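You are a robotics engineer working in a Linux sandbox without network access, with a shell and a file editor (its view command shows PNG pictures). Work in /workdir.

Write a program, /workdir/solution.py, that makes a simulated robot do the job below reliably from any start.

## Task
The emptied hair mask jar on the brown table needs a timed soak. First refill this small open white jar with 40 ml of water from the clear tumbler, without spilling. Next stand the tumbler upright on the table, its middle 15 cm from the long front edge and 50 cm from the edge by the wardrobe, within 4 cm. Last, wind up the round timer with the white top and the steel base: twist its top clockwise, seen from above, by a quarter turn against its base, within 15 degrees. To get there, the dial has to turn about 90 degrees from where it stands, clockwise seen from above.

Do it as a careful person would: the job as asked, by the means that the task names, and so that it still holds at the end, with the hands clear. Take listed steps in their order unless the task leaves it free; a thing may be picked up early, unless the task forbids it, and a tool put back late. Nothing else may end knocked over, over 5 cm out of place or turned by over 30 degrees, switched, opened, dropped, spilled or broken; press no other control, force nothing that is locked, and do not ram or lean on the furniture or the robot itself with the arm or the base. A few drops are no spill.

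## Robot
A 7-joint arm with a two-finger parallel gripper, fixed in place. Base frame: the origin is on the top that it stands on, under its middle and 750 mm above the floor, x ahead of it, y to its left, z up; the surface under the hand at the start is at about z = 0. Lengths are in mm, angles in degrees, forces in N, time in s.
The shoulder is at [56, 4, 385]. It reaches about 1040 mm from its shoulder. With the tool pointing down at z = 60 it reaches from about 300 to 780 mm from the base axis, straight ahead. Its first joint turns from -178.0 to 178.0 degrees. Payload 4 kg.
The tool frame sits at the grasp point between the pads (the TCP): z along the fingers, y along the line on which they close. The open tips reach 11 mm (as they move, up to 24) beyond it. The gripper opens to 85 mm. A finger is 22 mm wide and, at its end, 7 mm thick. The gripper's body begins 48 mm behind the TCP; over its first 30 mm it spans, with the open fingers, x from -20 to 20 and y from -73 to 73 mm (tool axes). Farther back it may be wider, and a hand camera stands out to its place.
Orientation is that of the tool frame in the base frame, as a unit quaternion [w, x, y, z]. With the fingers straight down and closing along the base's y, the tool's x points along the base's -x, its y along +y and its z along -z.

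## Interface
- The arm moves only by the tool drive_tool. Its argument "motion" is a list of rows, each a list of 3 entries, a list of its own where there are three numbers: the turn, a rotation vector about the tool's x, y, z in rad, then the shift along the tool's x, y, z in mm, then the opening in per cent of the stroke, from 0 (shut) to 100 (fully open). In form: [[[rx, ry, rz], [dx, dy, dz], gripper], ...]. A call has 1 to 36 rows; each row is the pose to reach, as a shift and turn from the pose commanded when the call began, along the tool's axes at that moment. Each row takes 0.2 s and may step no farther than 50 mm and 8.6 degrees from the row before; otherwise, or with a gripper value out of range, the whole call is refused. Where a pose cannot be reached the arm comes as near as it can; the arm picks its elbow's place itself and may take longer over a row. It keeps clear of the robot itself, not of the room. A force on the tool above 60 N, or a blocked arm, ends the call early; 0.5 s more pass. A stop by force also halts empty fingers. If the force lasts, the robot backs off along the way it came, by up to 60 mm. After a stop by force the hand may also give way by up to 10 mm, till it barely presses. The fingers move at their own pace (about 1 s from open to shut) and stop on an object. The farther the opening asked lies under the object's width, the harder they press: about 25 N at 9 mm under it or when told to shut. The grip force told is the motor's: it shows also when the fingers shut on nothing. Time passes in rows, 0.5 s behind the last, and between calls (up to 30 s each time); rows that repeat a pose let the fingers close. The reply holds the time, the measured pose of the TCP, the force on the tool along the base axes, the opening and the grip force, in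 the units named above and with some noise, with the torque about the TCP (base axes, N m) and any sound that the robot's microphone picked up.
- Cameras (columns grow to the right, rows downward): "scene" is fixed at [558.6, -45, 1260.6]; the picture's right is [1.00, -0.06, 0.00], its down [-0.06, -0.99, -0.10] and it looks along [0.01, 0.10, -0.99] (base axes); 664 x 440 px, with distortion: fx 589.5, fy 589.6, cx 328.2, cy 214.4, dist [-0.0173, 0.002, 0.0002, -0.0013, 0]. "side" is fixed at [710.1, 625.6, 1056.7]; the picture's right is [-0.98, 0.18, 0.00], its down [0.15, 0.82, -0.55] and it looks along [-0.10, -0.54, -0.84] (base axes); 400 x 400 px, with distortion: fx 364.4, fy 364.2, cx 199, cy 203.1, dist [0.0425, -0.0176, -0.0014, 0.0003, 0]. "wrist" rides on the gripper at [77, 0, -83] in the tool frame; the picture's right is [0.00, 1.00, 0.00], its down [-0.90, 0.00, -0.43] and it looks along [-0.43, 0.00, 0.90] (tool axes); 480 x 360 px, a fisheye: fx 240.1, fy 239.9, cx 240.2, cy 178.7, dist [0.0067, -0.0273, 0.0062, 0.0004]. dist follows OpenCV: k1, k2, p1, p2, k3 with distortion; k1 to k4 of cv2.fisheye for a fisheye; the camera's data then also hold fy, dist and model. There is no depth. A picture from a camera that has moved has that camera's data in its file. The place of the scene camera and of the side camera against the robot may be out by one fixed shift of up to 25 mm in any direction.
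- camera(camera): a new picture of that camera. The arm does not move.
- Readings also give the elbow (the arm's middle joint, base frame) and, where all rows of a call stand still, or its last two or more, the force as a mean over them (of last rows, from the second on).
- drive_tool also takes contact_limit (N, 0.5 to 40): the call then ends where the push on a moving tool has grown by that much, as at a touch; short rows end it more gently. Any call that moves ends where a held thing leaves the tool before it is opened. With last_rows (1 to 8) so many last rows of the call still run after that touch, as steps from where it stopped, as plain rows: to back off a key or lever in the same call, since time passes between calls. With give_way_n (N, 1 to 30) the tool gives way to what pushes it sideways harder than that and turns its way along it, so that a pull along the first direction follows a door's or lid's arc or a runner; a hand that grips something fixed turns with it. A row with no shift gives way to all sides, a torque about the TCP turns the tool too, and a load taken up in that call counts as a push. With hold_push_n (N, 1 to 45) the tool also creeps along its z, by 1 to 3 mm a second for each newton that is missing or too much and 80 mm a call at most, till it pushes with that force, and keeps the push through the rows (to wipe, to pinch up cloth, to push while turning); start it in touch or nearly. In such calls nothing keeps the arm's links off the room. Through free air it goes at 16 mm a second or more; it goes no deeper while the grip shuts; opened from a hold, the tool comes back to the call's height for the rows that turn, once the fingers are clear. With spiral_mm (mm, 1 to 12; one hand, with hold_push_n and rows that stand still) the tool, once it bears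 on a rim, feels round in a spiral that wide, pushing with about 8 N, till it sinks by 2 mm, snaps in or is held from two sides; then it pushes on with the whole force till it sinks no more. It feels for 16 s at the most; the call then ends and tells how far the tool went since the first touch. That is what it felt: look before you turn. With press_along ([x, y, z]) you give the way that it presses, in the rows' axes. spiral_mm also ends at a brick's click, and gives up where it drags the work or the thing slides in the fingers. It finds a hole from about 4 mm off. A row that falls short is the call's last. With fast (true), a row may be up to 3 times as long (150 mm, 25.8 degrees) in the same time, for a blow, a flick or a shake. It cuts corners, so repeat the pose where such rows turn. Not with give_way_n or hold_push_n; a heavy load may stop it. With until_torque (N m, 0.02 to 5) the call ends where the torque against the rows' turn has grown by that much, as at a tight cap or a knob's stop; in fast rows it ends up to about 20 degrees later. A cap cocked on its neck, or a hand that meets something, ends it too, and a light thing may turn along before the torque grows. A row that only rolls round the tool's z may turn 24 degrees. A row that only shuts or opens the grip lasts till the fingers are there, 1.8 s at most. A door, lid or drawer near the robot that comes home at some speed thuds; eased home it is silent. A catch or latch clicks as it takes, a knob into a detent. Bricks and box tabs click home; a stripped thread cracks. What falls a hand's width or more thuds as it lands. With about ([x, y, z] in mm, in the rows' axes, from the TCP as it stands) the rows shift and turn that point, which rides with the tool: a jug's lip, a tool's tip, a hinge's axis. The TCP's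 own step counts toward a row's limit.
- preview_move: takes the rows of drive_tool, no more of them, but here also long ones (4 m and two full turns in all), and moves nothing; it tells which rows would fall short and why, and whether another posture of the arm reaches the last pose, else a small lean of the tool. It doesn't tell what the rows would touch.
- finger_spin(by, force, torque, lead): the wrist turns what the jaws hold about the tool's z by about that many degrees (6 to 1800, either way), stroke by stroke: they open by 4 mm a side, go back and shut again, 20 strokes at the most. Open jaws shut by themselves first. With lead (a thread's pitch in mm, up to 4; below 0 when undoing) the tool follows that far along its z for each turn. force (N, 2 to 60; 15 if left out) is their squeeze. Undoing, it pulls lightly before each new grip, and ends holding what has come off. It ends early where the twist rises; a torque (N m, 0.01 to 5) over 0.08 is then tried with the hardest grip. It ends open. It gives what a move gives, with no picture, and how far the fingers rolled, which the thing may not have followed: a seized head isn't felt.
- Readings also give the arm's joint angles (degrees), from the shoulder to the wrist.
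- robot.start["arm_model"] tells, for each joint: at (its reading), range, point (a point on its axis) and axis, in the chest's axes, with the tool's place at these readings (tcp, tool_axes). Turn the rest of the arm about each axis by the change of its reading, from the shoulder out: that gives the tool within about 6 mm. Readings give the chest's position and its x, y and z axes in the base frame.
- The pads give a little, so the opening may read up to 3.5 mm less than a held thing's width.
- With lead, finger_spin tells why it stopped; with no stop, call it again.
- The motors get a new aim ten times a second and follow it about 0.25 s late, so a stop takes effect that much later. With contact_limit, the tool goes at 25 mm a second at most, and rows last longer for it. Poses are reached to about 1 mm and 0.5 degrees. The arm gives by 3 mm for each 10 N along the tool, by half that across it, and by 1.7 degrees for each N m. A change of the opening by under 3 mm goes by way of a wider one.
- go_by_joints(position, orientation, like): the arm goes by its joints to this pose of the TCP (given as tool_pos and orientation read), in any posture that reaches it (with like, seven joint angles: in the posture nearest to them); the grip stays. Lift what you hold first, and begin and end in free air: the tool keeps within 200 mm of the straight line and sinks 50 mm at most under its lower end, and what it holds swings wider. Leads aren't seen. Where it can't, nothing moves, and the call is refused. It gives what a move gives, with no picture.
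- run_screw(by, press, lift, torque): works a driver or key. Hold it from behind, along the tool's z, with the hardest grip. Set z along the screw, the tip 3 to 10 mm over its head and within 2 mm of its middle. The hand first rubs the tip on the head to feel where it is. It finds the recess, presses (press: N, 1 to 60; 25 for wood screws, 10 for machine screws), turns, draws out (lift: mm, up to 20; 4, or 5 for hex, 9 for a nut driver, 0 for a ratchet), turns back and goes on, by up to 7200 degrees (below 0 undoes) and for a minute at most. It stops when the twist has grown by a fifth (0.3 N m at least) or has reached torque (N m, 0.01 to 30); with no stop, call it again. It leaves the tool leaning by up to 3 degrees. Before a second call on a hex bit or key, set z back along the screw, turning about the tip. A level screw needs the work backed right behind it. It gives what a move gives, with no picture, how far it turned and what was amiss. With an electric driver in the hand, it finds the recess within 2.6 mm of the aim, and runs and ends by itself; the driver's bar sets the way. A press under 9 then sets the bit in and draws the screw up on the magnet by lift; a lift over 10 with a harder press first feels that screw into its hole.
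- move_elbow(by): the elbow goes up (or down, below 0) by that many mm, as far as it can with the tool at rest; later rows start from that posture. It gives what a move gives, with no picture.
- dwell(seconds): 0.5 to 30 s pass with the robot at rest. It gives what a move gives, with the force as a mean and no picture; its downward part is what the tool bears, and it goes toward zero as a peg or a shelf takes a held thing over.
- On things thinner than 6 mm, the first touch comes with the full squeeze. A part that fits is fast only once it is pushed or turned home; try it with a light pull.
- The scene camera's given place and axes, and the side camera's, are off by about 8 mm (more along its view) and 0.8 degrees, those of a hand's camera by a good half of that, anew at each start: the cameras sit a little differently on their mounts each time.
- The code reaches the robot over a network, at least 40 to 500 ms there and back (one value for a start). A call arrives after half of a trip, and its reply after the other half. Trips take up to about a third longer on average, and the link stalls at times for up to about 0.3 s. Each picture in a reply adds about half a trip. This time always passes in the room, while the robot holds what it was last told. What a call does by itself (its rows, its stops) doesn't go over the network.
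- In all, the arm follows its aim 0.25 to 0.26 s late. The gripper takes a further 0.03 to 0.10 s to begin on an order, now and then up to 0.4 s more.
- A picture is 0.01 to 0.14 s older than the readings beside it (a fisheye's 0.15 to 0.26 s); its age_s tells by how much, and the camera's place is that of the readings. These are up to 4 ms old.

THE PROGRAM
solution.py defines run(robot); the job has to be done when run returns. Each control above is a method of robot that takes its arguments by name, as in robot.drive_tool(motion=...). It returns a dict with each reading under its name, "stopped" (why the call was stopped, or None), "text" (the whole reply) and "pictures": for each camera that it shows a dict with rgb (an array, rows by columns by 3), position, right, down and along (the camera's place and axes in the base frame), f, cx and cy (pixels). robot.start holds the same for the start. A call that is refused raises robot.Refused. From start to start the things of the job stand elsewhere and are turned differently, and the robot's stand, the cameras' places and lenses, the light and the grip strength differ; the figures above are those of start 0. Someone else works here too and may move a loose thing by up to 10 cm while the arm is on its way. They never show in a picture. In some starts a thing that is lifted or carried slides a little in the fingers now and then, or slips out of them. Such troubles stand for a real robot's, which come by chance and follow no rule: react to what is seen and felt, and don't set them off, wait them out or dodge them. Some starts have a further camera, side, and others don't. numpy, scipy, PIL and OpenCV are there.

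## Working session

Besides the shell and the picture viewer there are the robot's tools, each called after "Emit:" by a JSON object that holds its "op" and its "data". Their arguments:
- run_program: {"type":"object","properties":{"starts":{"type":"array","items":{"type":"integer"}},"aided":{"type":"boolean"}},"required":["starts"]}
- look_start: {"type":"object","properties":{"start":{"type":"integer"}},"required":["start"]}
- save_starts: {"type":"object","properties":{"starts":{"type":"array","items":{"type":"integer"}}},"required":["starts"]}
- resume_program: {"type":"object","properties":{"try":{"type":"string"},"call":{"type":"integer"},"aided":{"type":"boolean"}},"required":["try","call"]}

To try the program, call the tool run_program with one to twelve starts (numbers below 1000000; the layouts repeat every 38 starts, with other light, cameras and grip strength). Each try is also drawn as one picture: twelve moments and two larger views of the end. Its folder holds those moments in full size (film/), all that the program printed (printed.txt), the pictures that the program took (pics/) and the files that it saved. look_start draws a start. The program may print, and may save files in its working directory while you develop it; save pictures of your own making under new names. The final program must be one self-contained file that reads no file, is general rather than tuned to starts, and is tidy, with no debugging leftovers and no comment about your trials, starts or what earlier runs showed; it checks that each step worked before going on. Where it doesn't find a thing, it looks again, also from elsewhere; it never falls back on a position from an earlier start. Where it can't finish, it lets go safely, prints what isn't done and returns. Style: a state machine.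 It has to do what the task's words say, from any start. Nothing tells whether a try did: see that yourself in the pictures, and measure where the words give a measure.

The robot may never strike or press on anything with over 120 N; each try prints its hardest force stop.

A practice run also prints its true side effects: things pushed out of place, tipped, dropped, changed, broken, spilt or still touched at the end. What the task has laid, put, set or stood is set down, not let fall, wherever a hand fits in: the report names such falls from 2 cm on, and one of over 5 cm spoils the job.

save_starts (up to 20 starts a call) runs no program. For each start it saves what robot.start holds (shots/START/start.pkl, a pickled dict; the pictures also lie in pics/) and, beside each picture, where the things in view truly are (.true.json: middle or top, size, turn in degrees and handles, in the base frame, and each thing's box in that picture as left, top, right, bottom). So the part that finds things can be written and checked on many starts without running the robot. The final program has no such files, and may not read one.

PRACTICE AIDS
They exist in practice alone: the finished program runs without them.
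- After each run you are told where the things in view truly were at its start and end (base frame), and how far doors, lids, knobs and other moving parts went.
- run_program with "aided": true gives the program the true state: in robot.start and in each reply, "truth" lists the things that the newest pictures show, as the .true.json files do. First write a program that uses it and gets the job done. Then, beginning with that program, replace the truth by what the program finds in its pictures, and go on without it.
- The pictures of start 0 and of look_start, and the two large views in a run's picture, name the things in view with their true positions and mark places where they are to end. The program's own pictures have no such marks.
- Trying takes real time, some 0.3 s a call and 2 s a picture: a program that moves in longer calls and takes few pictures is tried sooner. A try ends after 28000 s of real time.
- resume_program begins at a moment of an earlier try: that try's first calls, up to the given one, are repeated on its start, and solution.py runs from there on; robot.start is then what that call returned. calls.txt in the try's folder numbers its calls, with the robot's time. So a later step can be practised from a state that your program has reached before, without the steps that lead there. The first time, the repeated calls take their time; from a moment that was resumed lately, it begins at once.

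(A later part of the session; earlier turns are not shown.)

View /workdir/pics/scenes0.png

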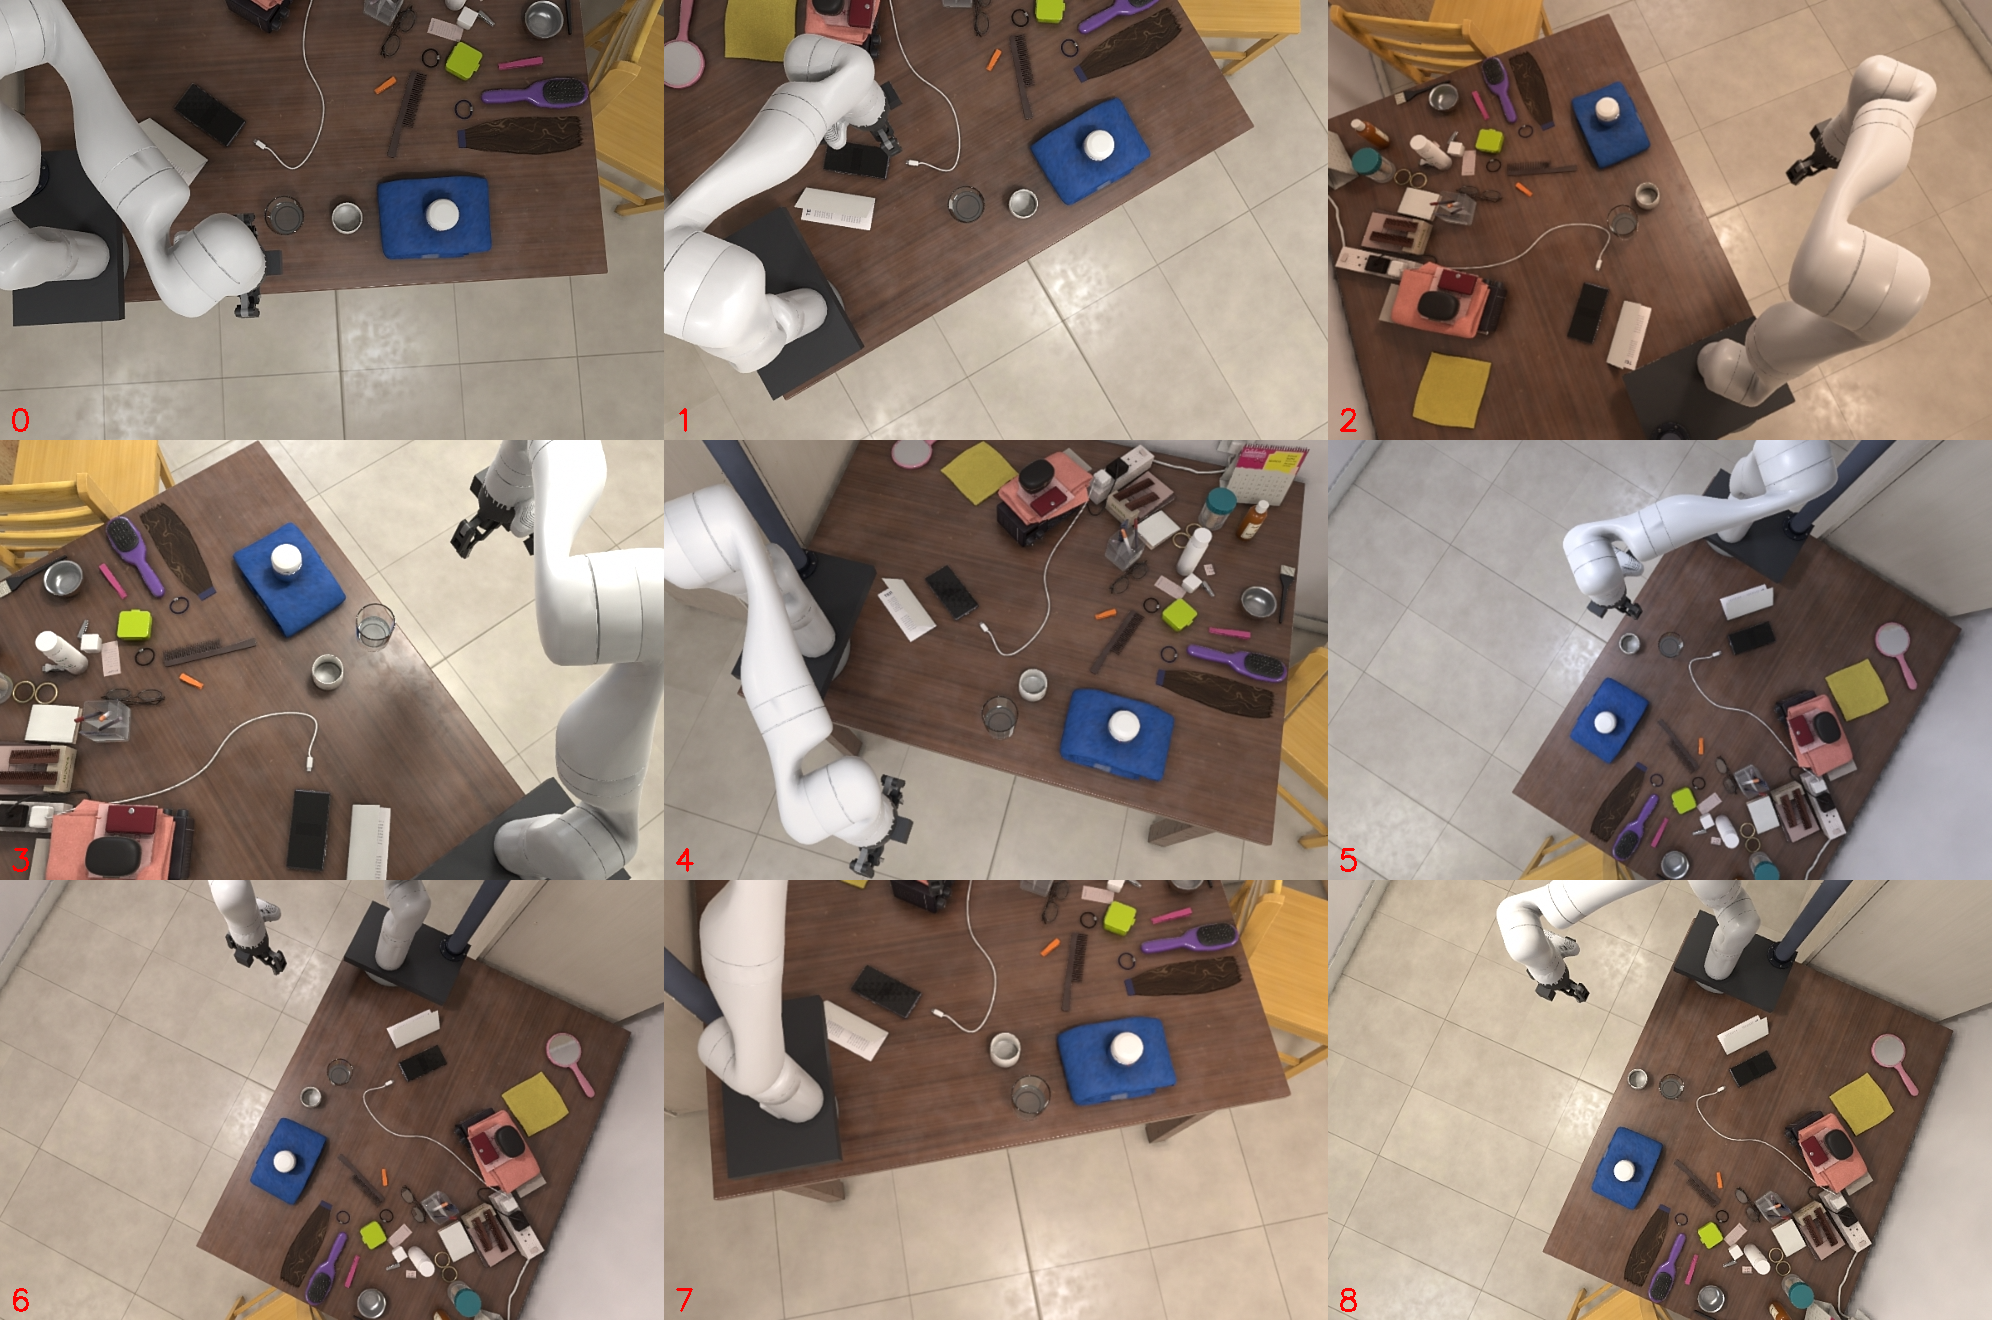

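```bash
cd /workdir; python - <<'E'
import pickle,json,glob
import numpy as np, cv2
A={}
for i in range(40):
    T={}
    for f in sorted(glob.glob(f'shots/{i}/pics/*.true.json')):
        for t in json.load(open(f))['things']: T.setdefault(t['name'],t)
    for k,t in T.items(): A.setdefault(k,[]).append((i,{a:b for a,b in t.items() if a not in('name','box')}))
for k,v in A.items():
    print(k)
    for x in v[:(6 if k in('kitchen timer','folded hand towel','charging plug','phone','charging cable') else 1)]: print('   ',x)
ims=[]
for i in [9,13,22,24,27,38]:
    s=pickle.load(open(f'shots/{i}/start.pkl','rb'))
    ims.append(cv2.resize(s['pictures']['wrist']['rgb'][:,:,::-1].copy(),None,fx=1.4,fy=1.4,interpolation=cv2.INTER_CUBIC))
cv2.imwrite('pics/w.png',np.vstack([np.hstack(ims[:3]),np.hstack(ims[3:])]))
ims=[]
for i in [1,2,4,15,23,24,26,30,35,36,37,39]:
    s=pickle.load(open(f'shots/{i}/start.pkl','rb'))
    ims.append(cv2.resize(s['pictures']['side']['rgb'][:,:,::-1].copy(),(500,500),interpolation=cv2.INTER_CUBIC))
cv2.imwrite('pics/s.png',np.vstack([np.hstack(ims[k*4:k*4+4]) for k in range(3)]))
E
```

```text
tumbler
    (0, {'centre': [455.0, 58.0, 46.0], 'size': [80.0, 78.0, 92.0], 'yaw': -126.0, 'tilt': 0, 'foot_top_z': [0.0, 92.0]})
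hair mask jar
    (0, {'centre': [582.0, 50.0, 25.0], 'size': [64.0, 64.0, 49.0], 'yaw': 150.0, 'tilt': 0, 'foot_top_z': [0.0, 49.0]})
table front strip
    (0, {'top': [510.0, 28.0, 0.0], 'size': [1200.0, 250.0], 'yaw': 0.0})
dial
    (0, {'centre': [770.0, 40.0, 103.0], 'moves': 'turns', 'axis': [0.0, 0.0, -1.0], 'pivot': [770.0, 40.0, 95.0], 'now': 0.0, 'shut_open': [0.0, 355.0]})
charging plug
    (1, {'centre': [405.0, 174.0, 3.0], 'size': [11.0, 6.0, 22.0], 'yaw': -129.0, 'tilt': 90, 'foot_top_z': [0.0, 6.0]})
    (7, {'centre': [355.0, 174.0, 3.0], 'size': [11.0, 6.0, 22.0], 'yaw': -129.0, 'tilt': 90, 'foot_top_z': [0.0, 6.0]})
    (9, {'centre': [405.0, 224.0, 3.0], 'size': [11.0, 6.0, 22.0], 'yaw': -129.0, 'tilt': 90, 'foot_top_z': [0.0, 6.0]})
    (13, {'centre': [405.0, 174.0, 3.0], 'size': [11.0, 6.0, 22.0], 'yaw': -129.0, 'tilt': 90, 'foot_top_z': [0.0, 6.0]})
    (14, {'centre': [405.0, 174.0, 3.0], 'size': [11.0, 6.0, 22.0], 'yaw': -129.0, 'tilt': 90, 'foot_top_z': [0.0, 6.0]})
    (17, {'centre': [405.0, 224.0, 3.0], 'size': [11.0, 6.0, 22.0], 'yaw': -129.0, 'tilt': 90, 'foot_top_z': [0.0, 6.0]})
phone
    (1, {'centre': [297.0, 246.0, 5.0], 'size': [72.0, 9.0, 148.0], 'yaw': -129.0, 'tilt': 90, 'foot_top_z': [0.0, 9.0]})
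    (14, {'centre': [297.0, 246.0, 5.0], 'size': [72.0, 9.0, 148.0], 'yaw': -129.0, 'tilt': 90, 'foot_top_z': [0.0, 9.0]})
    (17, {'centre': [297.0, 296.0, 5.0], 'size': [72.0, 9.0, 148.0], 'yaw': -129.0, 'tilt': 90, 'foot_top_z': [0.0, 9.0]})
    (19, {'centre': [297.0, 246.0, 5.0], 'size': [72.0, 9.0, 148.0], 'yaw': -129.0, 'tilt': 90, 'foot_top_z': [0.0, 9.0]})
    (23, {'centre': [297.0, 296.0, 5.0], 'size': [72.0, 9.0, 148.0], 'yaw': -129.0, 'tilt': 90, 'foot_top_z': [0.0, 9.0]})
    (26, {'centre': [297.0, 246.0, 5.0], 'size': [72.0, 9.0, 148.0], 'yaw': -129.0, 'tilt': 90, 'foot_top_z': [0.0, 9.0]})
charging cable
    (1, {'centre': [523.0, 351.0, 12.0], 'corners': [[582.0, 640.0, 70.0], [414.0, 167.0, 3.0], [482.0, 120.0, 2.0], [584.0, 642.0, 67.0]], 'top_z': 75.0})
    (7, {'centre': [473.0, 351.0, 12.0], 'corners': [[532.0, 640.0, 70.0], [364.0, 167.0, 3.0], [432.0, 120.0, 2.0], [534.0, 642.0, 67.0]], 'top_z': 75.0})
    (14, {'centre': [523.0, 351.0, 12.0], 'corners': [[582.0, 640.0, 70.0], [414.0, 167.0, 3.0], [482.0, 120.0, 2.0], [584.0, 642.0, 67.0]], 'top_z': 75.0})
    (17, {'centre': [523.0, 401.0, 12.0], 'corners': [[582.0, 690.0, 70.0], [414.0, 217.0, 3.0], [482.0, 170.0, 2.0], [584.0, 692.0, 67.0]], 'top_z': 75.0})
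    (19, {'centre': [523.0, 351.0, 12.0], 'corners': [[582.0, 640.0, 70.0], [414.0, 167.0, 3.0], [482.0, 120.0, 2.0], [584.0, 642.0, 67.0]], 'top_z': 75.0})
    (23, {'centre': [523.0, 401.0, 12.0], 'corners': [[582.0, 690.0, 70.0], [414.0, 217.0, 3.0], [482.0, 170.0, 2.0], [584.0, 692.0, 67.0]], 'top_z': 75.0})
folded notice
    (1, {'centre': [206.0, 173.0, 15.0], 'corners': [[165.0, 249.0, 0.0], [117.0, 191.0, 0.0], [242.0, 90.0, 0.0], [289.0, 148.0, 0.0]], 'top_z': 57.0, 'own_corners': [[242.0, 90.0, 0.0], [258.0, 110.0, 57.0], [134.0, 211.0, 57.0], [117.0, 191.0, 0.0]], 'lies_open': 0.53})
card wallet flap
    (1, {'centre': [480.0, 497.0, 119.0], 'handles': [[498.0, 484.0, 120.0]], 'moves': 'turns', 'axis': [-0.58, -0.81, -0.01], 'pivot': [462.0, 511.0, 116.0], 'now': -0.0, 'shut_open': [0.0, 170.0]})
card wallet
    (1, {'centre': [480.0, 497.0, 112.0], 'size': [85.0, 46.0, 8.0], 'yaw': 54.0, 'tilt': 1, 'foot_top_z': [107.0, 116.0]})
radio tuning knob
    (1, {'centre': [455.0, 431.0, 27.0], 'handles': [[457.0, 430.0, 27.0]], 'moves': 'turns', 'axis': [-0.81, 0.58, 0.0], 'pivot': [449.0, 435.0, 27.0], 'now': 0.0, 'shut_open': [0.0, 270.0]})
trinket box lid
    (1, {'centre': [436.0, 543.0, 154.0], 'handles': [[461.0, 525.0, 150.0]], 'moves': 'turns', 'axis': [-0.58, -0.81, -0.01], 'pivot': [410.0, 562.0, 145.0], 'now': -0.0, 'shut_open': [0.0, 105.0]})
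radio volume knob
    (1, {'centre': [474.0, 457.0, 27.0], 'handles': [[475.0, 456.0, 27.0]], 'moves': 'turns', 'axis': [-0.81, 0.58, 0.0], 'pivot': [468.0, 462.0, 27.0], 'now': 0.0, 'shut_open': [0.0, 270.0]})
sticker booklet cover
    (1, {'centre': [457.0, 529.0, 108.0], 'handles': [[428.0, 488.0, 108.0]], 'moves': 'turns', 'axis': [-0.81, 0.58, 0.01], 'pivot': [488.0, 571.0, 108.0], 'now': -0.0, 'shut_open': [0.0, 180.0]})
sticker booklet
    (1, {'centre': [457.0, 529.0, 106.0], 'size': [105.0, 125.0, 3.0], 'yaw': 54.0, 'tilt': 1, 'foot_top_z': [103.0, 108.0]})
trinket box
    (1, {'centre': [436.0, 543.0, 127.0], 'size': [89.0, 63.0, 37.0], 'yaw': 54.0, 'tilt': 1, 'foot_top_z': [108.0, 146.0]})
kitchen timer
    (3, {'centre': [770.0, 40.0, 72.0], 'size': [62.0, 62.0, 34.0], 'yaw': 0.0, 'tilt': 0, 'foot_top_z': [55.0, 90.0]})
    (5, {'centre': [770.0, -10.0, 72.0], 'size': [62.0, 62.0, 34.0], 'yaw': 0.0, 'tilt': 0, 'foot_top_z': [55.0, 90.0]})
    (9, {'centre': [770.0, 40.0, 72.0], 'size': [62.0, 62.0, 34.0], 'yaw': 0.0, 'tilt': 0, 'foot_top_z': [55.0, 90.0]})
    (10, {'centre': [770.0, -10.0, 72.0], 'size': [62.0, 62.0, 34.0], 'yaw': 0.0, 'tilt': 0, 'foot_top_z': [55.0, 90.0]})
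    (11, {'centre': [770.0, 40.0, 72.0], 'size': [62.0, 62.0, 34.0], 'yaw': 0.0, 'tilt': 0, 'foot_top_z': [55.0, 90.0]})
    (12, {'centre': [770.0, -10.0, 72.0], 'size': [62.0, 62.0, 34.0], 'yaw': 0.0, 'tilt': 0, 'foot_top_z': [55.0, 90.0]})
hand towel
    (7, {'centre': [408.0, 560.0, 89.0], 'corners': [[417.0, 685.0, 83.0], [296.0, 514.0, 89.0], [396.0, 437.0, 105.0], [517.0, 614.0, 101.0]], 'top_z': 112.0, 'own_corners': [[510.0, 594.0, 85.0], [401.0, 455.0, 81.0], [420.0, 447.0, 93.0], [522.0, 568.0, 65.0]], 'lies_open': 0.2})
radio
    (7, {'centre': [400.0, 533.0, 37.0], 'size': [200.0, 113.0, 74.0], 'yaw': 55.0, 'tilt': 0, 'foot_top_z': [0.0, 74.0]})
folded hand towel
    (9, {'centre': [770.0, 40.0, 27.0], 'size': [238.0, 176.0, 55.0], 'yaw': 0.0, 'tilt': 0, 'foot_top_z': [-10.0, 63.0]})
    (10, {'centre': [770.0, -10.0, 27.0], 'size': [238.0, 176.0, 55.0], 'yaw': 0.0, 'tilt': 0, 'foot_top_z': [-10.0, 63.0]})
    (11, {'centre': [770.0, 40.0, 27.0], 'size': [238.0, 176.0, 55.0], 'yaw': 0.0, 'tilt': 0, 'foot_top_z': [-10.0, 63.0]})
    (12, {'centre': [770.0, -10.0, 27.0], 'size': [238.0, 176.0, 55.0], 'yaw': 0.0, 'tilt': 0, 'foot_top_z': [-10.0, 63.0]})
    (13, {'centre': [770.0, -10.0, 27.0], 'size': [238.0, 176.0, 55.0], 'yaw': 0.0, 'tilt': 0, 'foot_top_z': [-10.0, 63.0]})
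    (17, {'centre': [770.0, 40.0, 27.0], 'size': [238.0, 176.0, 55.0], 'yaw': 0.0, 'tilt': 0, 'foot_top_z': [-10.0, 63.0]})
dressing comb
    (9, {'centre': [728.0, 270.0, 3.0], 'size': [200.0, 38.0, 5.0], 'yaw': 71.0, 'tilt': 0, 'foot_top_z': [0.0, 5.0]})
orange hair clip jaw
    (9, {'centre': [687.0, 339.0, 8.0], 'handles': [[703.0, 349.0, 12.0]], 'moves': 'turns', 'axis': [-0.49, 0.87, 0.0], 'pivot': [693.0, 343.0, 7.0], 'now': -0.0, 'shut_open': [0.0, 26.0]})
orange hair clip
    (9, {'centre': [685.0, 338.0, 1.0], 'size': [50.0, 12.0, 2.0], 'yaw': 29.0, 'tilt': 0, 'foot_top_z': [0.0, 2.0]})
```

View /workdir/pics/w.png

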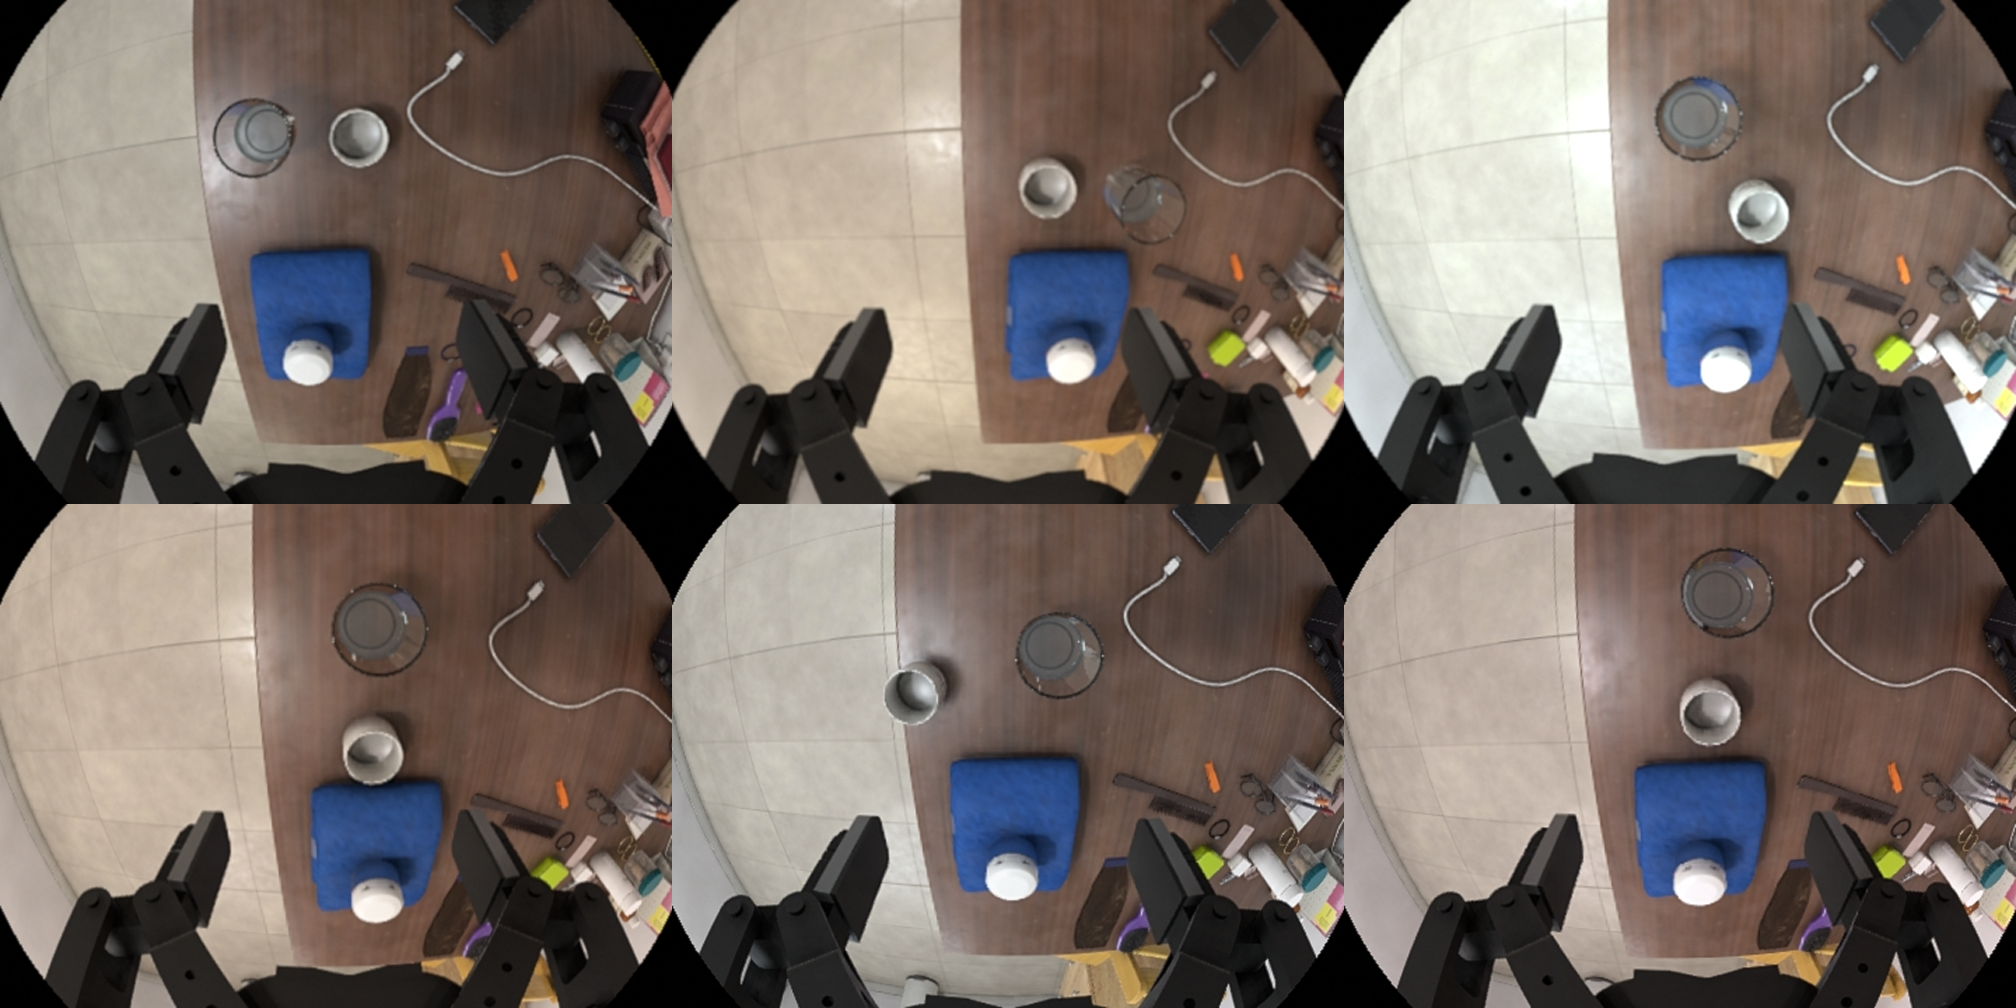

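View /workdir/pics/s.png

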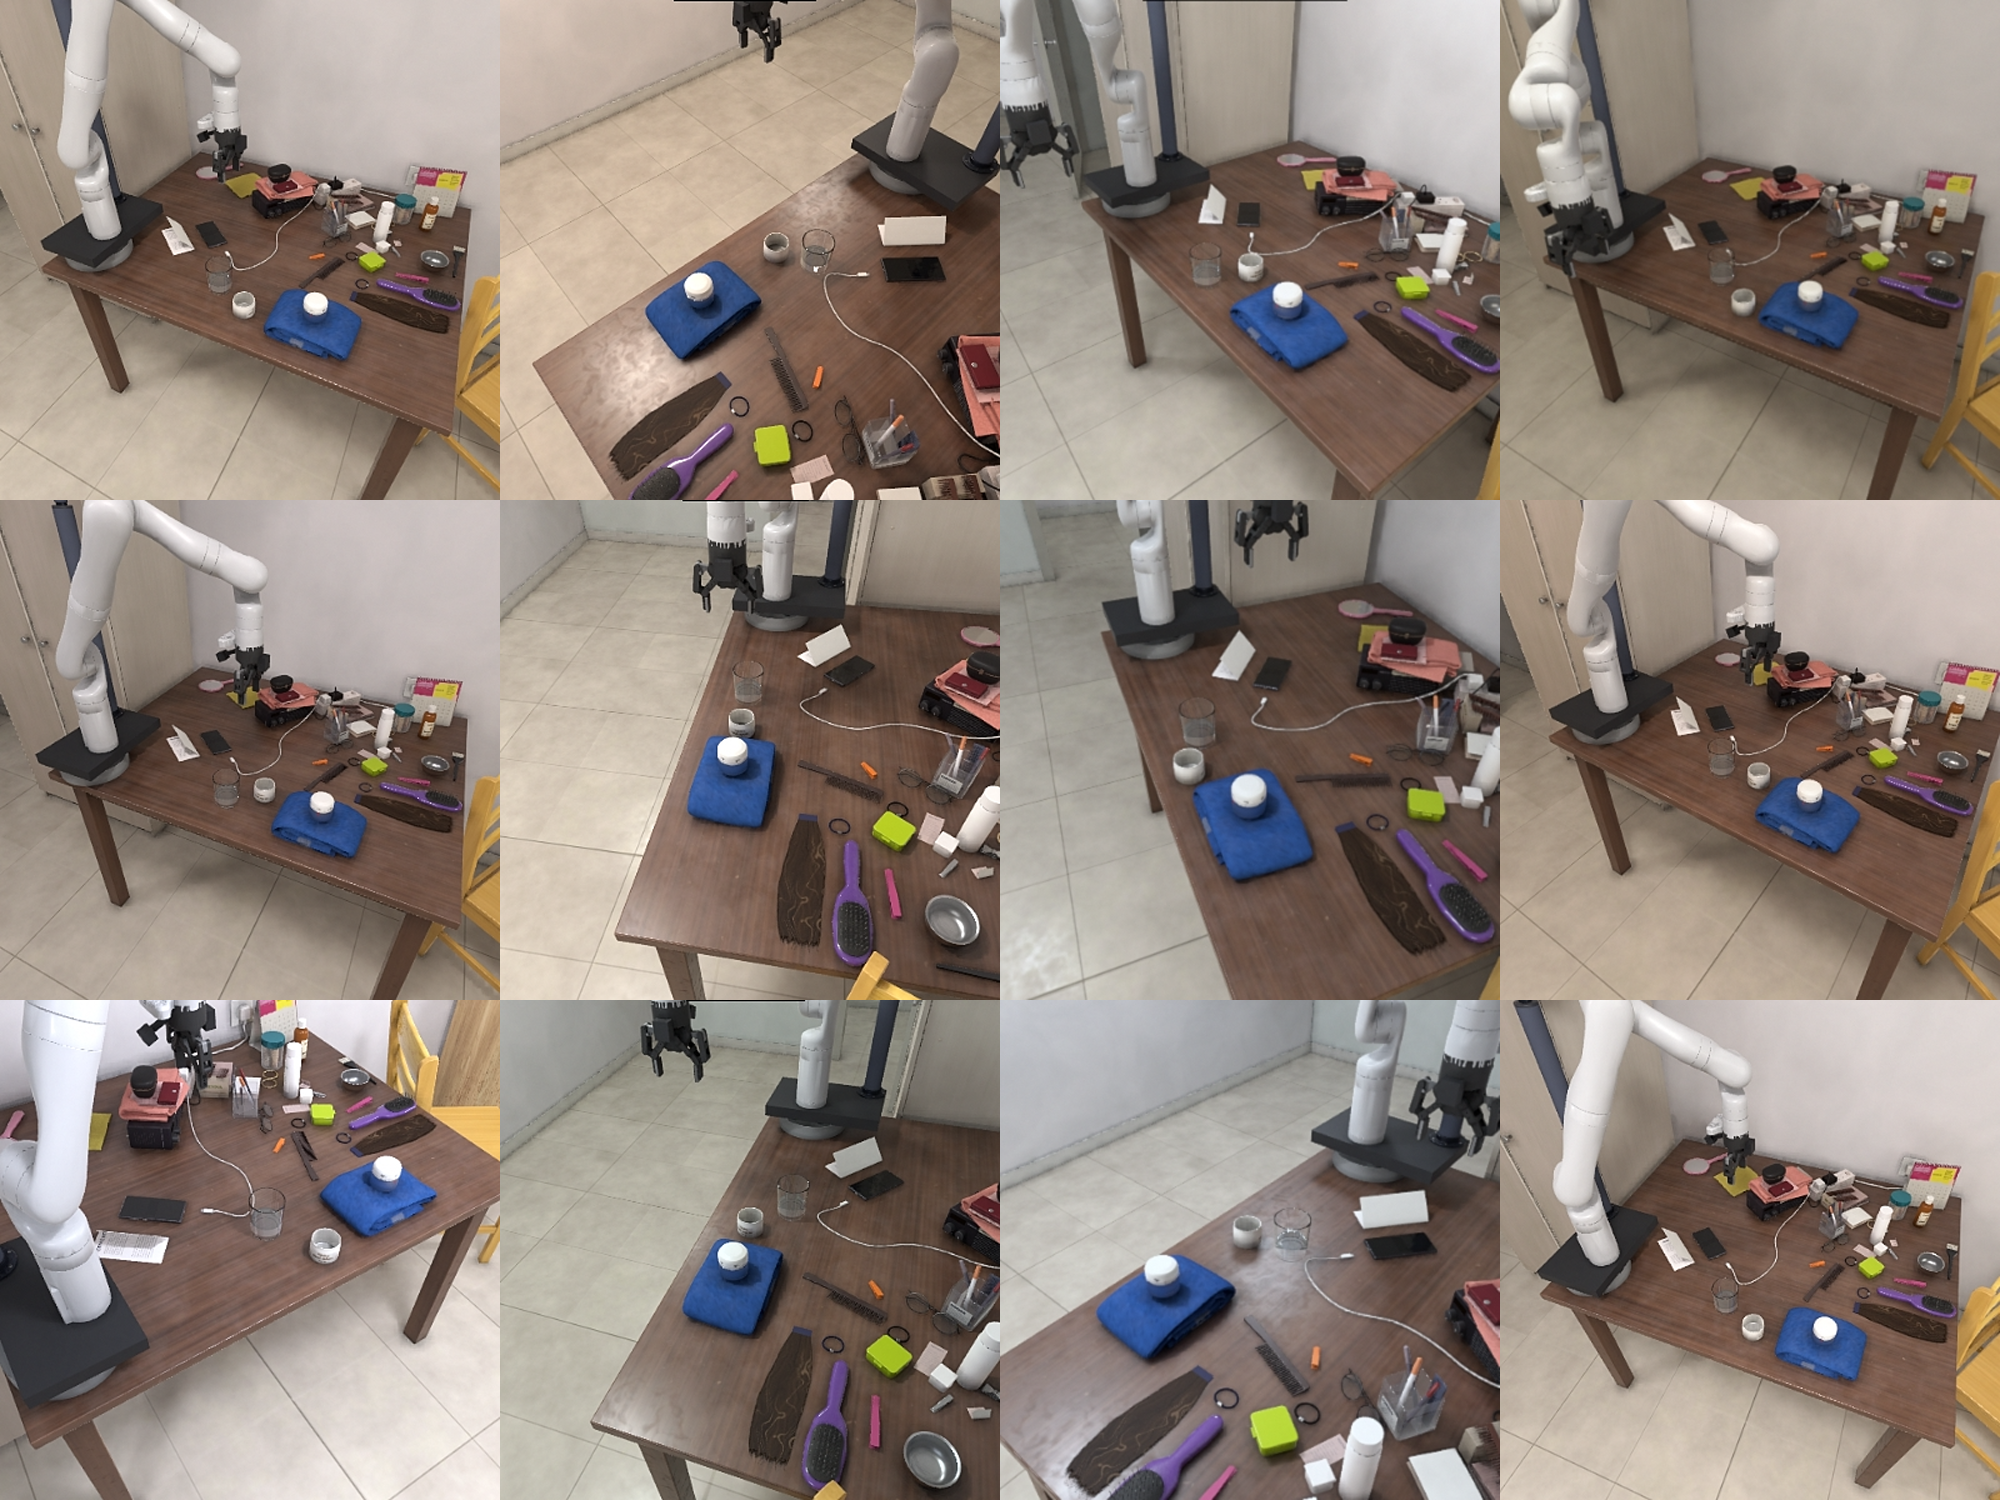

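```bash
mkdir -p /workdir/dev; cd /workdir; cat > dev/lib.py <<'E'
import numpy as np, cv2, pickle
from scipy.spatial.transform import Rotation as Rot

def quat_R(q): return Rot.from_quat([q[1],q[2],q[3],q[0]]).as_matrix()
def R_quat(R):
    x,y,z,w=Rot.from_matrix(R).as_quat(); return [float(w),float(x),float(y),float(z)]
def aim(az,pitch):
    a,p=np.radians([az,pitch])
    f=np.array([np.cos(a),np.sin(a),0]); u=np.array([0,0,1.])
    z=f*np.cos(p)-u*np.sin(p); x=f*np.sin(p)+u*np.cos(p)
    return np.column_stack([x,np.cross(z,x),z])
class Arm:
    def __init__(s,robot):
        s.r=robot; s.last=robot.start; s.grip=100. if robot.start['finger_force']<3 else 0.; s.sync(); s.n=0
    def sync(s):
        s.p=np.array(s.last['tool_pos'],float); s.R=quat_R(s.last['orientation'])
    def path(s,poses,**kw):
        for i in range(0,len(poses),36):
            ch=poses[i:i+36]
            rows=[[Rot.from_matrix(s.R.T@R).as_rotvec().tolist(),(s.R.T@(p-s.p)).tolist(),s.grip] for p,R in ch]
            s.last=s.r.drive_tool(motion=rows,**kw)
            s.p,s.R=ch[-1]
            if s.last['stopped'] or np.linalg.norm(s.p-s.last['tool_pos'])>6:
                print('STOP',s.last['text']); s.sync(); return False
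        return True
    def move(s,p,R=None,v=30,w=6,**kw):
        p=np.array(p,float); R=s.R if R is None else R
        rv=Rot.from_matrix(s.R.T@R).as_rotvec()
        n=int(np.ceil(1.5*max(np.linalg.norm(p-s.p)/v,np.degrees(np.linalg.norm(rv))/w,.1)))
        t=np.arange(1,n+1)/n; t=t*t*(3-2*t)
        return s.path([(s.p+(p-s.p)*k,s.R@Rot.from_rotvec(rv*k).as_matrix()) for k in t],**kw)
    def setgrip(s,g,n=1):
        s.grip=float(g); return s.path([(s.p,s.R)]*n)
    def joints(s,p,R,like=None):
        kw={} if like is None else dict(like=list(map(float,like)))
        s.last=s.r.go_by_joints(position=list(map(float,p)),orientation=R_quat(R),**kw); s.sync()
    def show(s,tag):
        l=s.last; print(tag,{k:l[k] for k in('clock','tool_pos','ft_force','ft_torque','gripper_width','finger_force','joint angles')},list(l.get('pictures',{})))
    def pic(s,c='wrist',tag=''):
        r=s.r.camera(camera=c); pickle.dump(r,open(f'p{s.n:02d}_{c}{tag}.pkl','wb')); s.n+=1; return r
E
cat > dev/kin.py <<'E'
import numpy as np, pickle
from scipy.spatial.transform import Rotation as Rot
from scipy.optimize import least_squares
from lib import *
s=pickle.load(open('/workdir/shots/0/start.pkl','rb')); M=s['arm_model']; C=np.array(s['chest position'])
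def fk(q,M=M):
    R=np.eye(3); t=np.zeros(3); pts=[]
    for i in range(7):
        a=np.array(M['axis'][i]); p=np.array(M['point'][i])
        pts.append(R@p+t+C)
        Q=Rot.from_rotvec(a/np.linalg.norm(a)*np.radians(q[i]-M['at'][i])).as_matrix()
        t=t+R@(p-Q@p); R=R@Q
    return R@np.array(M['tcp'])+t+C, R@np.array(M['tool_axes']).T, np.array(pts)
rg=np.array(M['range'])
def ik(p,R,q0):
    def f(q):
        a,b,_=fk(q); return np.r_[a-p,300*Rot.from_matrix(b@R.T).as_rotvec(),0.01*(q-q0)]
    r=least_squares(f,np.clip(q0,rg[:,0]+1,rg[:,1]-1),bounds=(rg[:,0],rg[:,1]))
    return r.x,np.linalg.norm(r.fun[:6])
if __name__=='__main__':
    np.set_printoptions(precision=1,suppress=True,linewidth=200)
    print(fk(np.zeros(7)))
    for i in (1,2,9):
        s=pickle.load(open(f'/workdir/shots/{i}/start.pkl','rb')); print(fk(s['joint angles'])[0],s['tool_pos'])
    q0=np.array([0,25,0,95,0,60,0.])
    for p in ([340,0,50],[455,58,50],[580,-65,50]):
      for az in (-120,-90,-60,-30,0,30,45,60,90,120,150):
        q,e=ik(np.array(p),aim(az,25),q0); print(p,az,q,round(e,1),fk(q)[2][3],fk(q)[2][5])
    for az in (0,90,180,-90): print(az,ik(np.array([500,0,200]),aim(az,90),q0))
E
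cd dev; python kin.py
```

```text
(array([  60. ,    1.3, 1429.5]), array([[-1.,  0., -0.],
       [-0., -1.,  0.],
       [-0.,  0.,  1.]]), array([[  59.9,   -0.1,  256.5],
       [  59.9,   -5.5,  384.8],
       [  59.9,  -11.9,  595.2],
       [  59.9,   -5.5,  805.6],
       [  59.9,    0.9, 1014. ],
       [  59.9,    1.1, 1120. ],
       [  60. ,    1.3, 1287.4]]))
[403.1 212.5 288. ] [402.5, 212.2, 287.8]
[ 335.3 -315.   365.7] [335.3, -315.0, 365.8]
[537.5  79.4 331.3] [537.7, 79.5, 330.9]
[340, 0, 50] -120 [  58.5   87.2   46.7   90.9  -15.7   73.2 -130.4] 0.0 [285.7 354.7 401.1] [480.4 242.8 180.9]
[340, 0, 50] -90 [  81.9   91.5   51.7  108.2  -20.5   50.6 -116.5] 0.0 [126.8 415.1 368.6] [340.2 280.5 180.9]
[340, 0, 50] -60 [104.   98.7  49.9 127.3 -40.4  23.6 -94.4] 0.0 [-33.3 404.6 316.5] [199.9 242.9 181. ]
[340, 0, 50] -30 [ 91.5  97.9  13.1 144.1 -66.3 -44.6 -76.1] 0.0 [ 54.5 416.5 325.2] [ 97.2 140.3 181. ]
[340, 0, 50] 0 [-131.3  126.     0.   145.    61.4  -50.7  109.1] 31.7 [-168.8 -252.4  137.5] [ 43.4 -20.3 143.1]
[340, 0, 50] 30 [-91.5  98.7 -12.4 143.3  67.1 -44.8  75.9] 0.0 [  43.1 -416.   322.4] [  97.1 -140.4  180.6]
[340, 0, 50] 45 [-85.4  88.5 -17.1 134.9  90.7 -32.6  46. ] 0.0 [  87.6 -419.8  397.5] [ 141.8 -198.5  180.7]
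[340, 0, 50] 60 [-103.   101.3  -48.8  124.8   41.8   23.4   94.9] 0.0 [ -40.5 -401.4  307.4] [ 199.8 -243.   180.6]
[340, 0, 50] 90 [-80.7  94.1 -50.9 105.7  21.6  50.4 117. ] 0.0 [ 120. -416.  360.] [ 340.  -280.6  180.6]
[340, 0, 50] 120 [-57.3  89.3 -45.9  88.5  16.2  73.  131.3] 0.0 [ 280.7 -358.3  394.6] [ 480.3 -243.   180.6]
[340, 0, 50] 150 [-36.7  88.2 -41.5  76.1  19.9  90.1 142.5] 0.0 [ 392.8 -257.   402.3] [ 583.  -140.4  180.6]
[455, 58, 50] -120 [  46.3   89.5   41.4   58.4   -6.5   94.5 -137.5] 0.0 [355.7 299.3 384.4] [595.4 300.8 180.8]
[455, 58, 50] -90 [  68.6   89.4   50.4   83.3   -6.8   65.4 -123.6] 0.0 [221.  388.8 384.6] [455.2 338.5 180.9]
[455, 58, 50] -60 [  51.5   74.8    2.5  107.5 -110.2  -62.    -1.4] 0.0 [316.9 314.4 495.1] [314.6 300.8 180.9]
[455, 58, 50] -30 [ 75.6  85.6  24.5 131.2 -66.5 -43.2 -46.8] 0.0 [170.2 405.  414.2] [212.1 198.2 181. ]
[455, 58, 50] 0 [  36.3  100.4    6.8  145.   -34.4 -117.   -41.8] 2.9 [396.6 240.5 308.3] [175.1  59.4 177.7]
[455, 58, 50] 30 [-51.2  96.  -19.3 140.   48.2 -72.7  62.6] 0.0 [ 317.8 -330.1  343.2] [212.1 -82.4 180.7]
[455, 58, 50] 45 [-60.9  89.  -26.  130.9  63.2 -42.3  51.7] 0.0 [ 259.3 -370.6  395.1] [ 256.8 -140.5  180.7]
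[455, 58, 50] 60 [-53.   80.4 -19.8 120.1  94.5 -41.7  18.9] 0.0 [ 304.8 -334.6  457.3] [ 314.9 -185.   180.8]
[455, 58, 50] 90 [-64.1  96.7 -57.1  94.9  17.1  47.6 111.2] 0.0 [ 235.2 -380.3  340.9] [ 455.  -222.6  180.6]
[455, 58, 50] 120 [-41.   91.2 -46.6  69.8   6.9  78.9 129.9] 0.0 [ 372.7 -281.7  380.7] [ 595.3 -185.   180.6]
[455, 58, 50] 150 [-19.7  92.9 -37.8  46.3   9.4 105.2 145. ] 0.0 [ 453.5 -148.2  367.2] [697.9 -82.4 180.6]
[580, -65, 50] -120 [  23.    96.3   37.6   29.1    7.5  103.6 -130.9] 0.0 [447.1 157.3 335.1] [720.4 177.8 180.9]
[580, -65, 50] -90 [  49.1   92.5   55.4   73.1   -2.4   58.7 -115.7] 0.0 [341.2 312.1 361. ] [580.2 215.5 180.9]
[580, -65, 50] -60 [ 36.6  75.9  15.9 103.3 -94.3 -49.7   2.7] 0.0 [391.4 238.8 485.6] [439.6 177.8 180.9]
[580, -65, 50] -30 [ 34.1  81.3  21.5 125.6 -39.9 -65.6 -36.7] 0.0 [407.8 228.7 446.2] [337.1  75.1 181. ]
[580, -65, 50] 0 [-20.2  81.9  -5.  130.6  15.5 -94.7  14.4] 0.0 [ 448.8 -149.3  444.6] [299.5 -65.2 180.8]
[580, -65, 50] 30 [-58.5  81.8 -27.1 115.1  64.  -43.2  27.4] 0.0 [ 272.  -358.1  447.9] [ 337.2 -205.4  180.8]
[580, -65, 50] 45 [-49.2  76.3 -13.4 103.   91.9 -52.   -1.6] 0.0 [ 322.7 -312.9  485.8] [ 381.8 -263.4  180.9]
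[580, -65, 50] 60 [-73.2 100.1 -63.3  87.5  16.7  36.6 101.8] 0.0 [ 171.5 -400.2  316.4] [ 439.8 -308.   180.6]
[580, -65, 50] 90 [-49.5  93.  -43.7  52.9  -6.4  79.2 126.4] 0.0 [ 327.7 -324.3  367.2] [ 580.  -345.6  180.6]
[580, -65, 50] 120 [-28.9 102.1 -43.3  12.4   3.6 117.  136.1] 20.4 [ 417.3 -205.9  300.9] [ 696.6 -302.2  193. ]
[580, -65, 50] 150 [-19.1  94.3 -20.5  21.2   0.8 117.  158.1] 77.1 [ 454.6 -143.2  355.7] [ 738.6 -193.1  230.2]
0 (array([ -0.2,  32.5,  -0. , 104.6,   0. ,  42.9,   0.1]), np.float64(0.0007969716615770418))
90 (array([-17.4,  35.5, -25.6, 103.9,  20.7,  45.3,  71.2]), np.float64(0.002711690680433828))
180 (array([  32.2,   40. ,   49.9,  105.9,  -38.3,   52.6, -144.3]), np.float64(0.005160678977517609))
-90 (array([ 17.3,  33.9,  25.5, 105.3, -19.8,  45.2, -71.4]), np.float64(0.002743289292250163))
```

```bash
cd /workdir; cat > dev/e1.py <<'E'

def run(robot):
    a=Arm(robot)
    print(robot.start['truth'])
    T={t['name']:t for t in robot.start['truth']}
    t=np.array(T['tumbler']['centre'],float); j=np.array(T['hair mask jar']['centre'],float)
    a.joints([500,0,300],aim(0,90),[0,25,0,95,0,60,0]); print(a.last['text']); a.show('j')
    a.pic()
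    az=80
    R=aim(az,20); f=np.array([np.cos(np.radians(az)),np.sin(np.radians(az)),0])
    g=np.array([t[0],t[1],50.])-4*f
    a.move(g-120*f+[0,0,120],R); a.show('pre'); print(a.last['text'])
    a.move(np.r_[j[:2],50]-90*f); a.pic()
    a.move(g-90*f); a.show('pre2'); a.pic(); a.pic('side')
    for s in (1,1,1,5,5,5,30,30,30):
        r=robot.dwell(seconds=s); print(s,r['ft_force'],r['ft_torque'])
    print(r['text'])
    a.move(g,v=10,contact_limit=5); a.show('at'); a.pic()
    a.setgrip(0,3); a.show('grip'); a.pic(); print(a.last['text'])
    a.move(g+[0,0,60],v=10); a.show('lift'); r=a.pic(); print(r['truth']); a.pic('side')
    for s in (1,1,1,5,5,5,30,30,30):
        r=robot.dwell(seconds=s); print(s,r['ft_force'],r['ft_torque'])
    a.move(g,v=10); a.setgrip(100,3); a.move(g-90*f)
E
cat dev/lib.py dev/e1.py > solution.py
```

```text
(no output)
```

Emit:
{"op": "run_program", "data": {"starts": [0], "aided": true}}

```text
start 0: the program ran to its end; ended at 259 s after 36 calls; force stops 0; side effects: none; picture: runs/004_start0/film.png
truly, at the start (base frame, mm): tumbler middle [455.0, 58.0, 46.0], turned -126.0 degrees; hair mask jar middle [582.0, 50.0, 25.0], turned 150.0 degrees; table front strip top [510.0, 28.0, 0.0], turned 0.0 degrees; dial middle [770.0, 40.0, 103.0], turned to 0.0 degrees (shut 0.0, open 355.0)
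truly, at the end (base frame, mm): tumbler middle [454.0, 58.0, 46.0], turned -126.0 degrees; hair mask jar middle [582.0, 50.0, 25.0], turned 150.0 degrees; table front strip top [510.0, 28.0, 0.0], turned 0.0 degrees; dial middle [770.0, 40.0, 103.0], turned to 0.0 degrees (shut 0.0, open 355.0); charging plug middle [405.0, 224.0, 3.0], turned -129.0 degrees; folded hand towel middle [770.0, 40.0, 27.0], turned 0.0 degrees; kitchen timer middle [770.0, 40.0, 72.0], turned 0.0 degrees; folded notice middle [206.0, 223.0, 15.0], its own corners [[242.0, 140.0, 0.0], [258.0, 160.0, 57.0], [134.0, 261.0, 57.0], [117.0, 241.0, 0.0]], 53% lying open; phone middle [297.0, 296.0, 5.0], turned -129.0 degrees; dressing comb middle [728.0, 270.0, 3.0], turned 71.0 degrees; charging cable middle [523.0, 401.0, 12.0]; orange hair clip middle [685.0, 338.0, 1.0], turned 29.0 degrees
truly, parts that move: dial turns from 0 (shut) to 355 (open) degrees: 0 at the start, 0 to 0 on the way, 0 at the end; orange hair clip jaw turns from 0 (shut) to 26 (open) degrees: -0 at the start, -0 to -0 on the way, -0 at the end; radio tuning knob turns from 0 (shut) to 270 (open) degrees: 0 at the start, 0 to 0 on the way, 0 at the end
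top_z': [60.0, 152.0]}, {'name': 'hair mask jar', 'centre': [582.0, 50.0, 25.0], 'size': [64.0, 64.0, 49.0], 'yaw': 150.0, 'tilt': 0, 'foot_top_z': [0.0, 49.0]}, {'name': 'table front strip', 'top': [510.0, 28.0, 0.0], 'size': [1200.0, 250.0], 'yaw': 0.0}, {'name': 'dial', 'centre': [770.0, 40.0, 103.0], 'moves': 'turns', 'axis': [0.0, 0.0, -1.0], 'pivot': [770.0, 40.0, 95.0], 'now': 0.0, 'shut_open': [0.0, 355.0]}, {'name': 'charging plug', 'centre': [405.0, 224.0, 3.0], 'size': [11.0, 6.0, 22.0], 'yaw': -129.0, 'tilt': 90, 'foot_top_z': [0.0, 6.0]}, {'name': 'phone', 'centre': [297.0, 296.0, 5.0], 'size': [72.0, 9.0, 148.0], 'yaw': -129.0, 'tilt': 90, 'foot_top_z': [0.0, 9.0]}, {'name': 'folded notice', 'centre': [206.0, 223.0, 15.0], 'corners': [[165.0, 299.0, 0.0], [117.0, 241.0, 0.0], [242.0, 140.0, 0.0], [289.0, 198.0, 0.0]], 'top_z': 57.0, 'own_corners': [[242.0, 140.0, 0.0], [258.0, 160.0, 57.0], [134.0, 261.0, 57.0], [117.0, 241.0, 0.0]], 'lies_open': 0.53}, {'name': 'kitchen timer', 'centre': [770.0, 40.0, 72.0], 'size': [62.0, 62.0, 34.0], 'yaw': 0.0, 'tilt': 0, 'foot_top_z': [55.0, 90.0]}, {'name': 'folded hand towel', 'centre': [770.0, 40.0, 27.0], 'size': [238.0, 176.0, 55.0], 'yaw': 0.0, 'tilt': 0, 'foot_top_z': [-10.0, 63.0]}, {'name': 'charging cable', 'centre': [523.0, 401.0, 12.0], 'corners': [[582.0, 690.0, 70.0], [414.0, 217.0, 3.0], [482.0, 170.0, 2.0], [584.0, 692.0, 67.0]], 'top_z': 75.0}, {'name': 'dressing comb', 'centre': [728.0, 270.0, 3.0], 'size': [200.0, 38.0, 5.0], 'yaw': 71.0, 'tilt': 0, 'foot_top_z': [0.0, 5.0]}, {'name': 'orange hair clip', 'centre': [685.0, 338.0, 1.0], 'size': [50.0, 12.0, 2.0], 'yaw': 29.0, 'tilt': 0, 'foot_top_z': [0.0, 2.0]}, {'name': 'orange hair clip jaw', 'centre': [687.0, 339.0, 8.0], 'handles': [[703.0, 349.0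, 12.0]], 'moves': 'turns', 'axis': [-0.49, 0.87, 0.0], 'pivot': [693.0, 343.0, 7.0], 'now': -0.0, 'shut_open': [0.0, 26.0]}, {'name': 'radio tuning knob', 'centre': [455.0, 481.0, 27.0], 'handles': [[457.0, 480.0, 27.0]], 'moves': 'turns', 'axis': [-0.81, 0.58, 0.0], 'pivot': [449.0, 485.0, 27.0], 'now': 0.0, 'shut_open': [0.0, 270.0]}]
1 [-0.3, -1.0, -2.9] [-0.02, -0.01, 0.0]
1 [0.1, 0.8, -3.4] [0.03, 0.0, -0.01]
1 [-0.2, 0.4, -3.3] [-0.01, 0.02, 0.01]
5 [0.3, -0.7, -3.5] [0.0, -0.01, 0.03]
5 [-0.5, 0.2, -2.8] [-0.02, 0.0, 0.03]
5 [0.3, -0.5, -3.1] [-0.04, 0.04, 0.02]
30 [-0.2, 0.5, -3.4] [-0.01, 0.0, 0.02]
30 [-0.7, 0.4, -3.8] [0.01, -0.03, 0.03]
30 [0.6, 1.0, -3.0] [-0.03, -0.01, -0.04]
```

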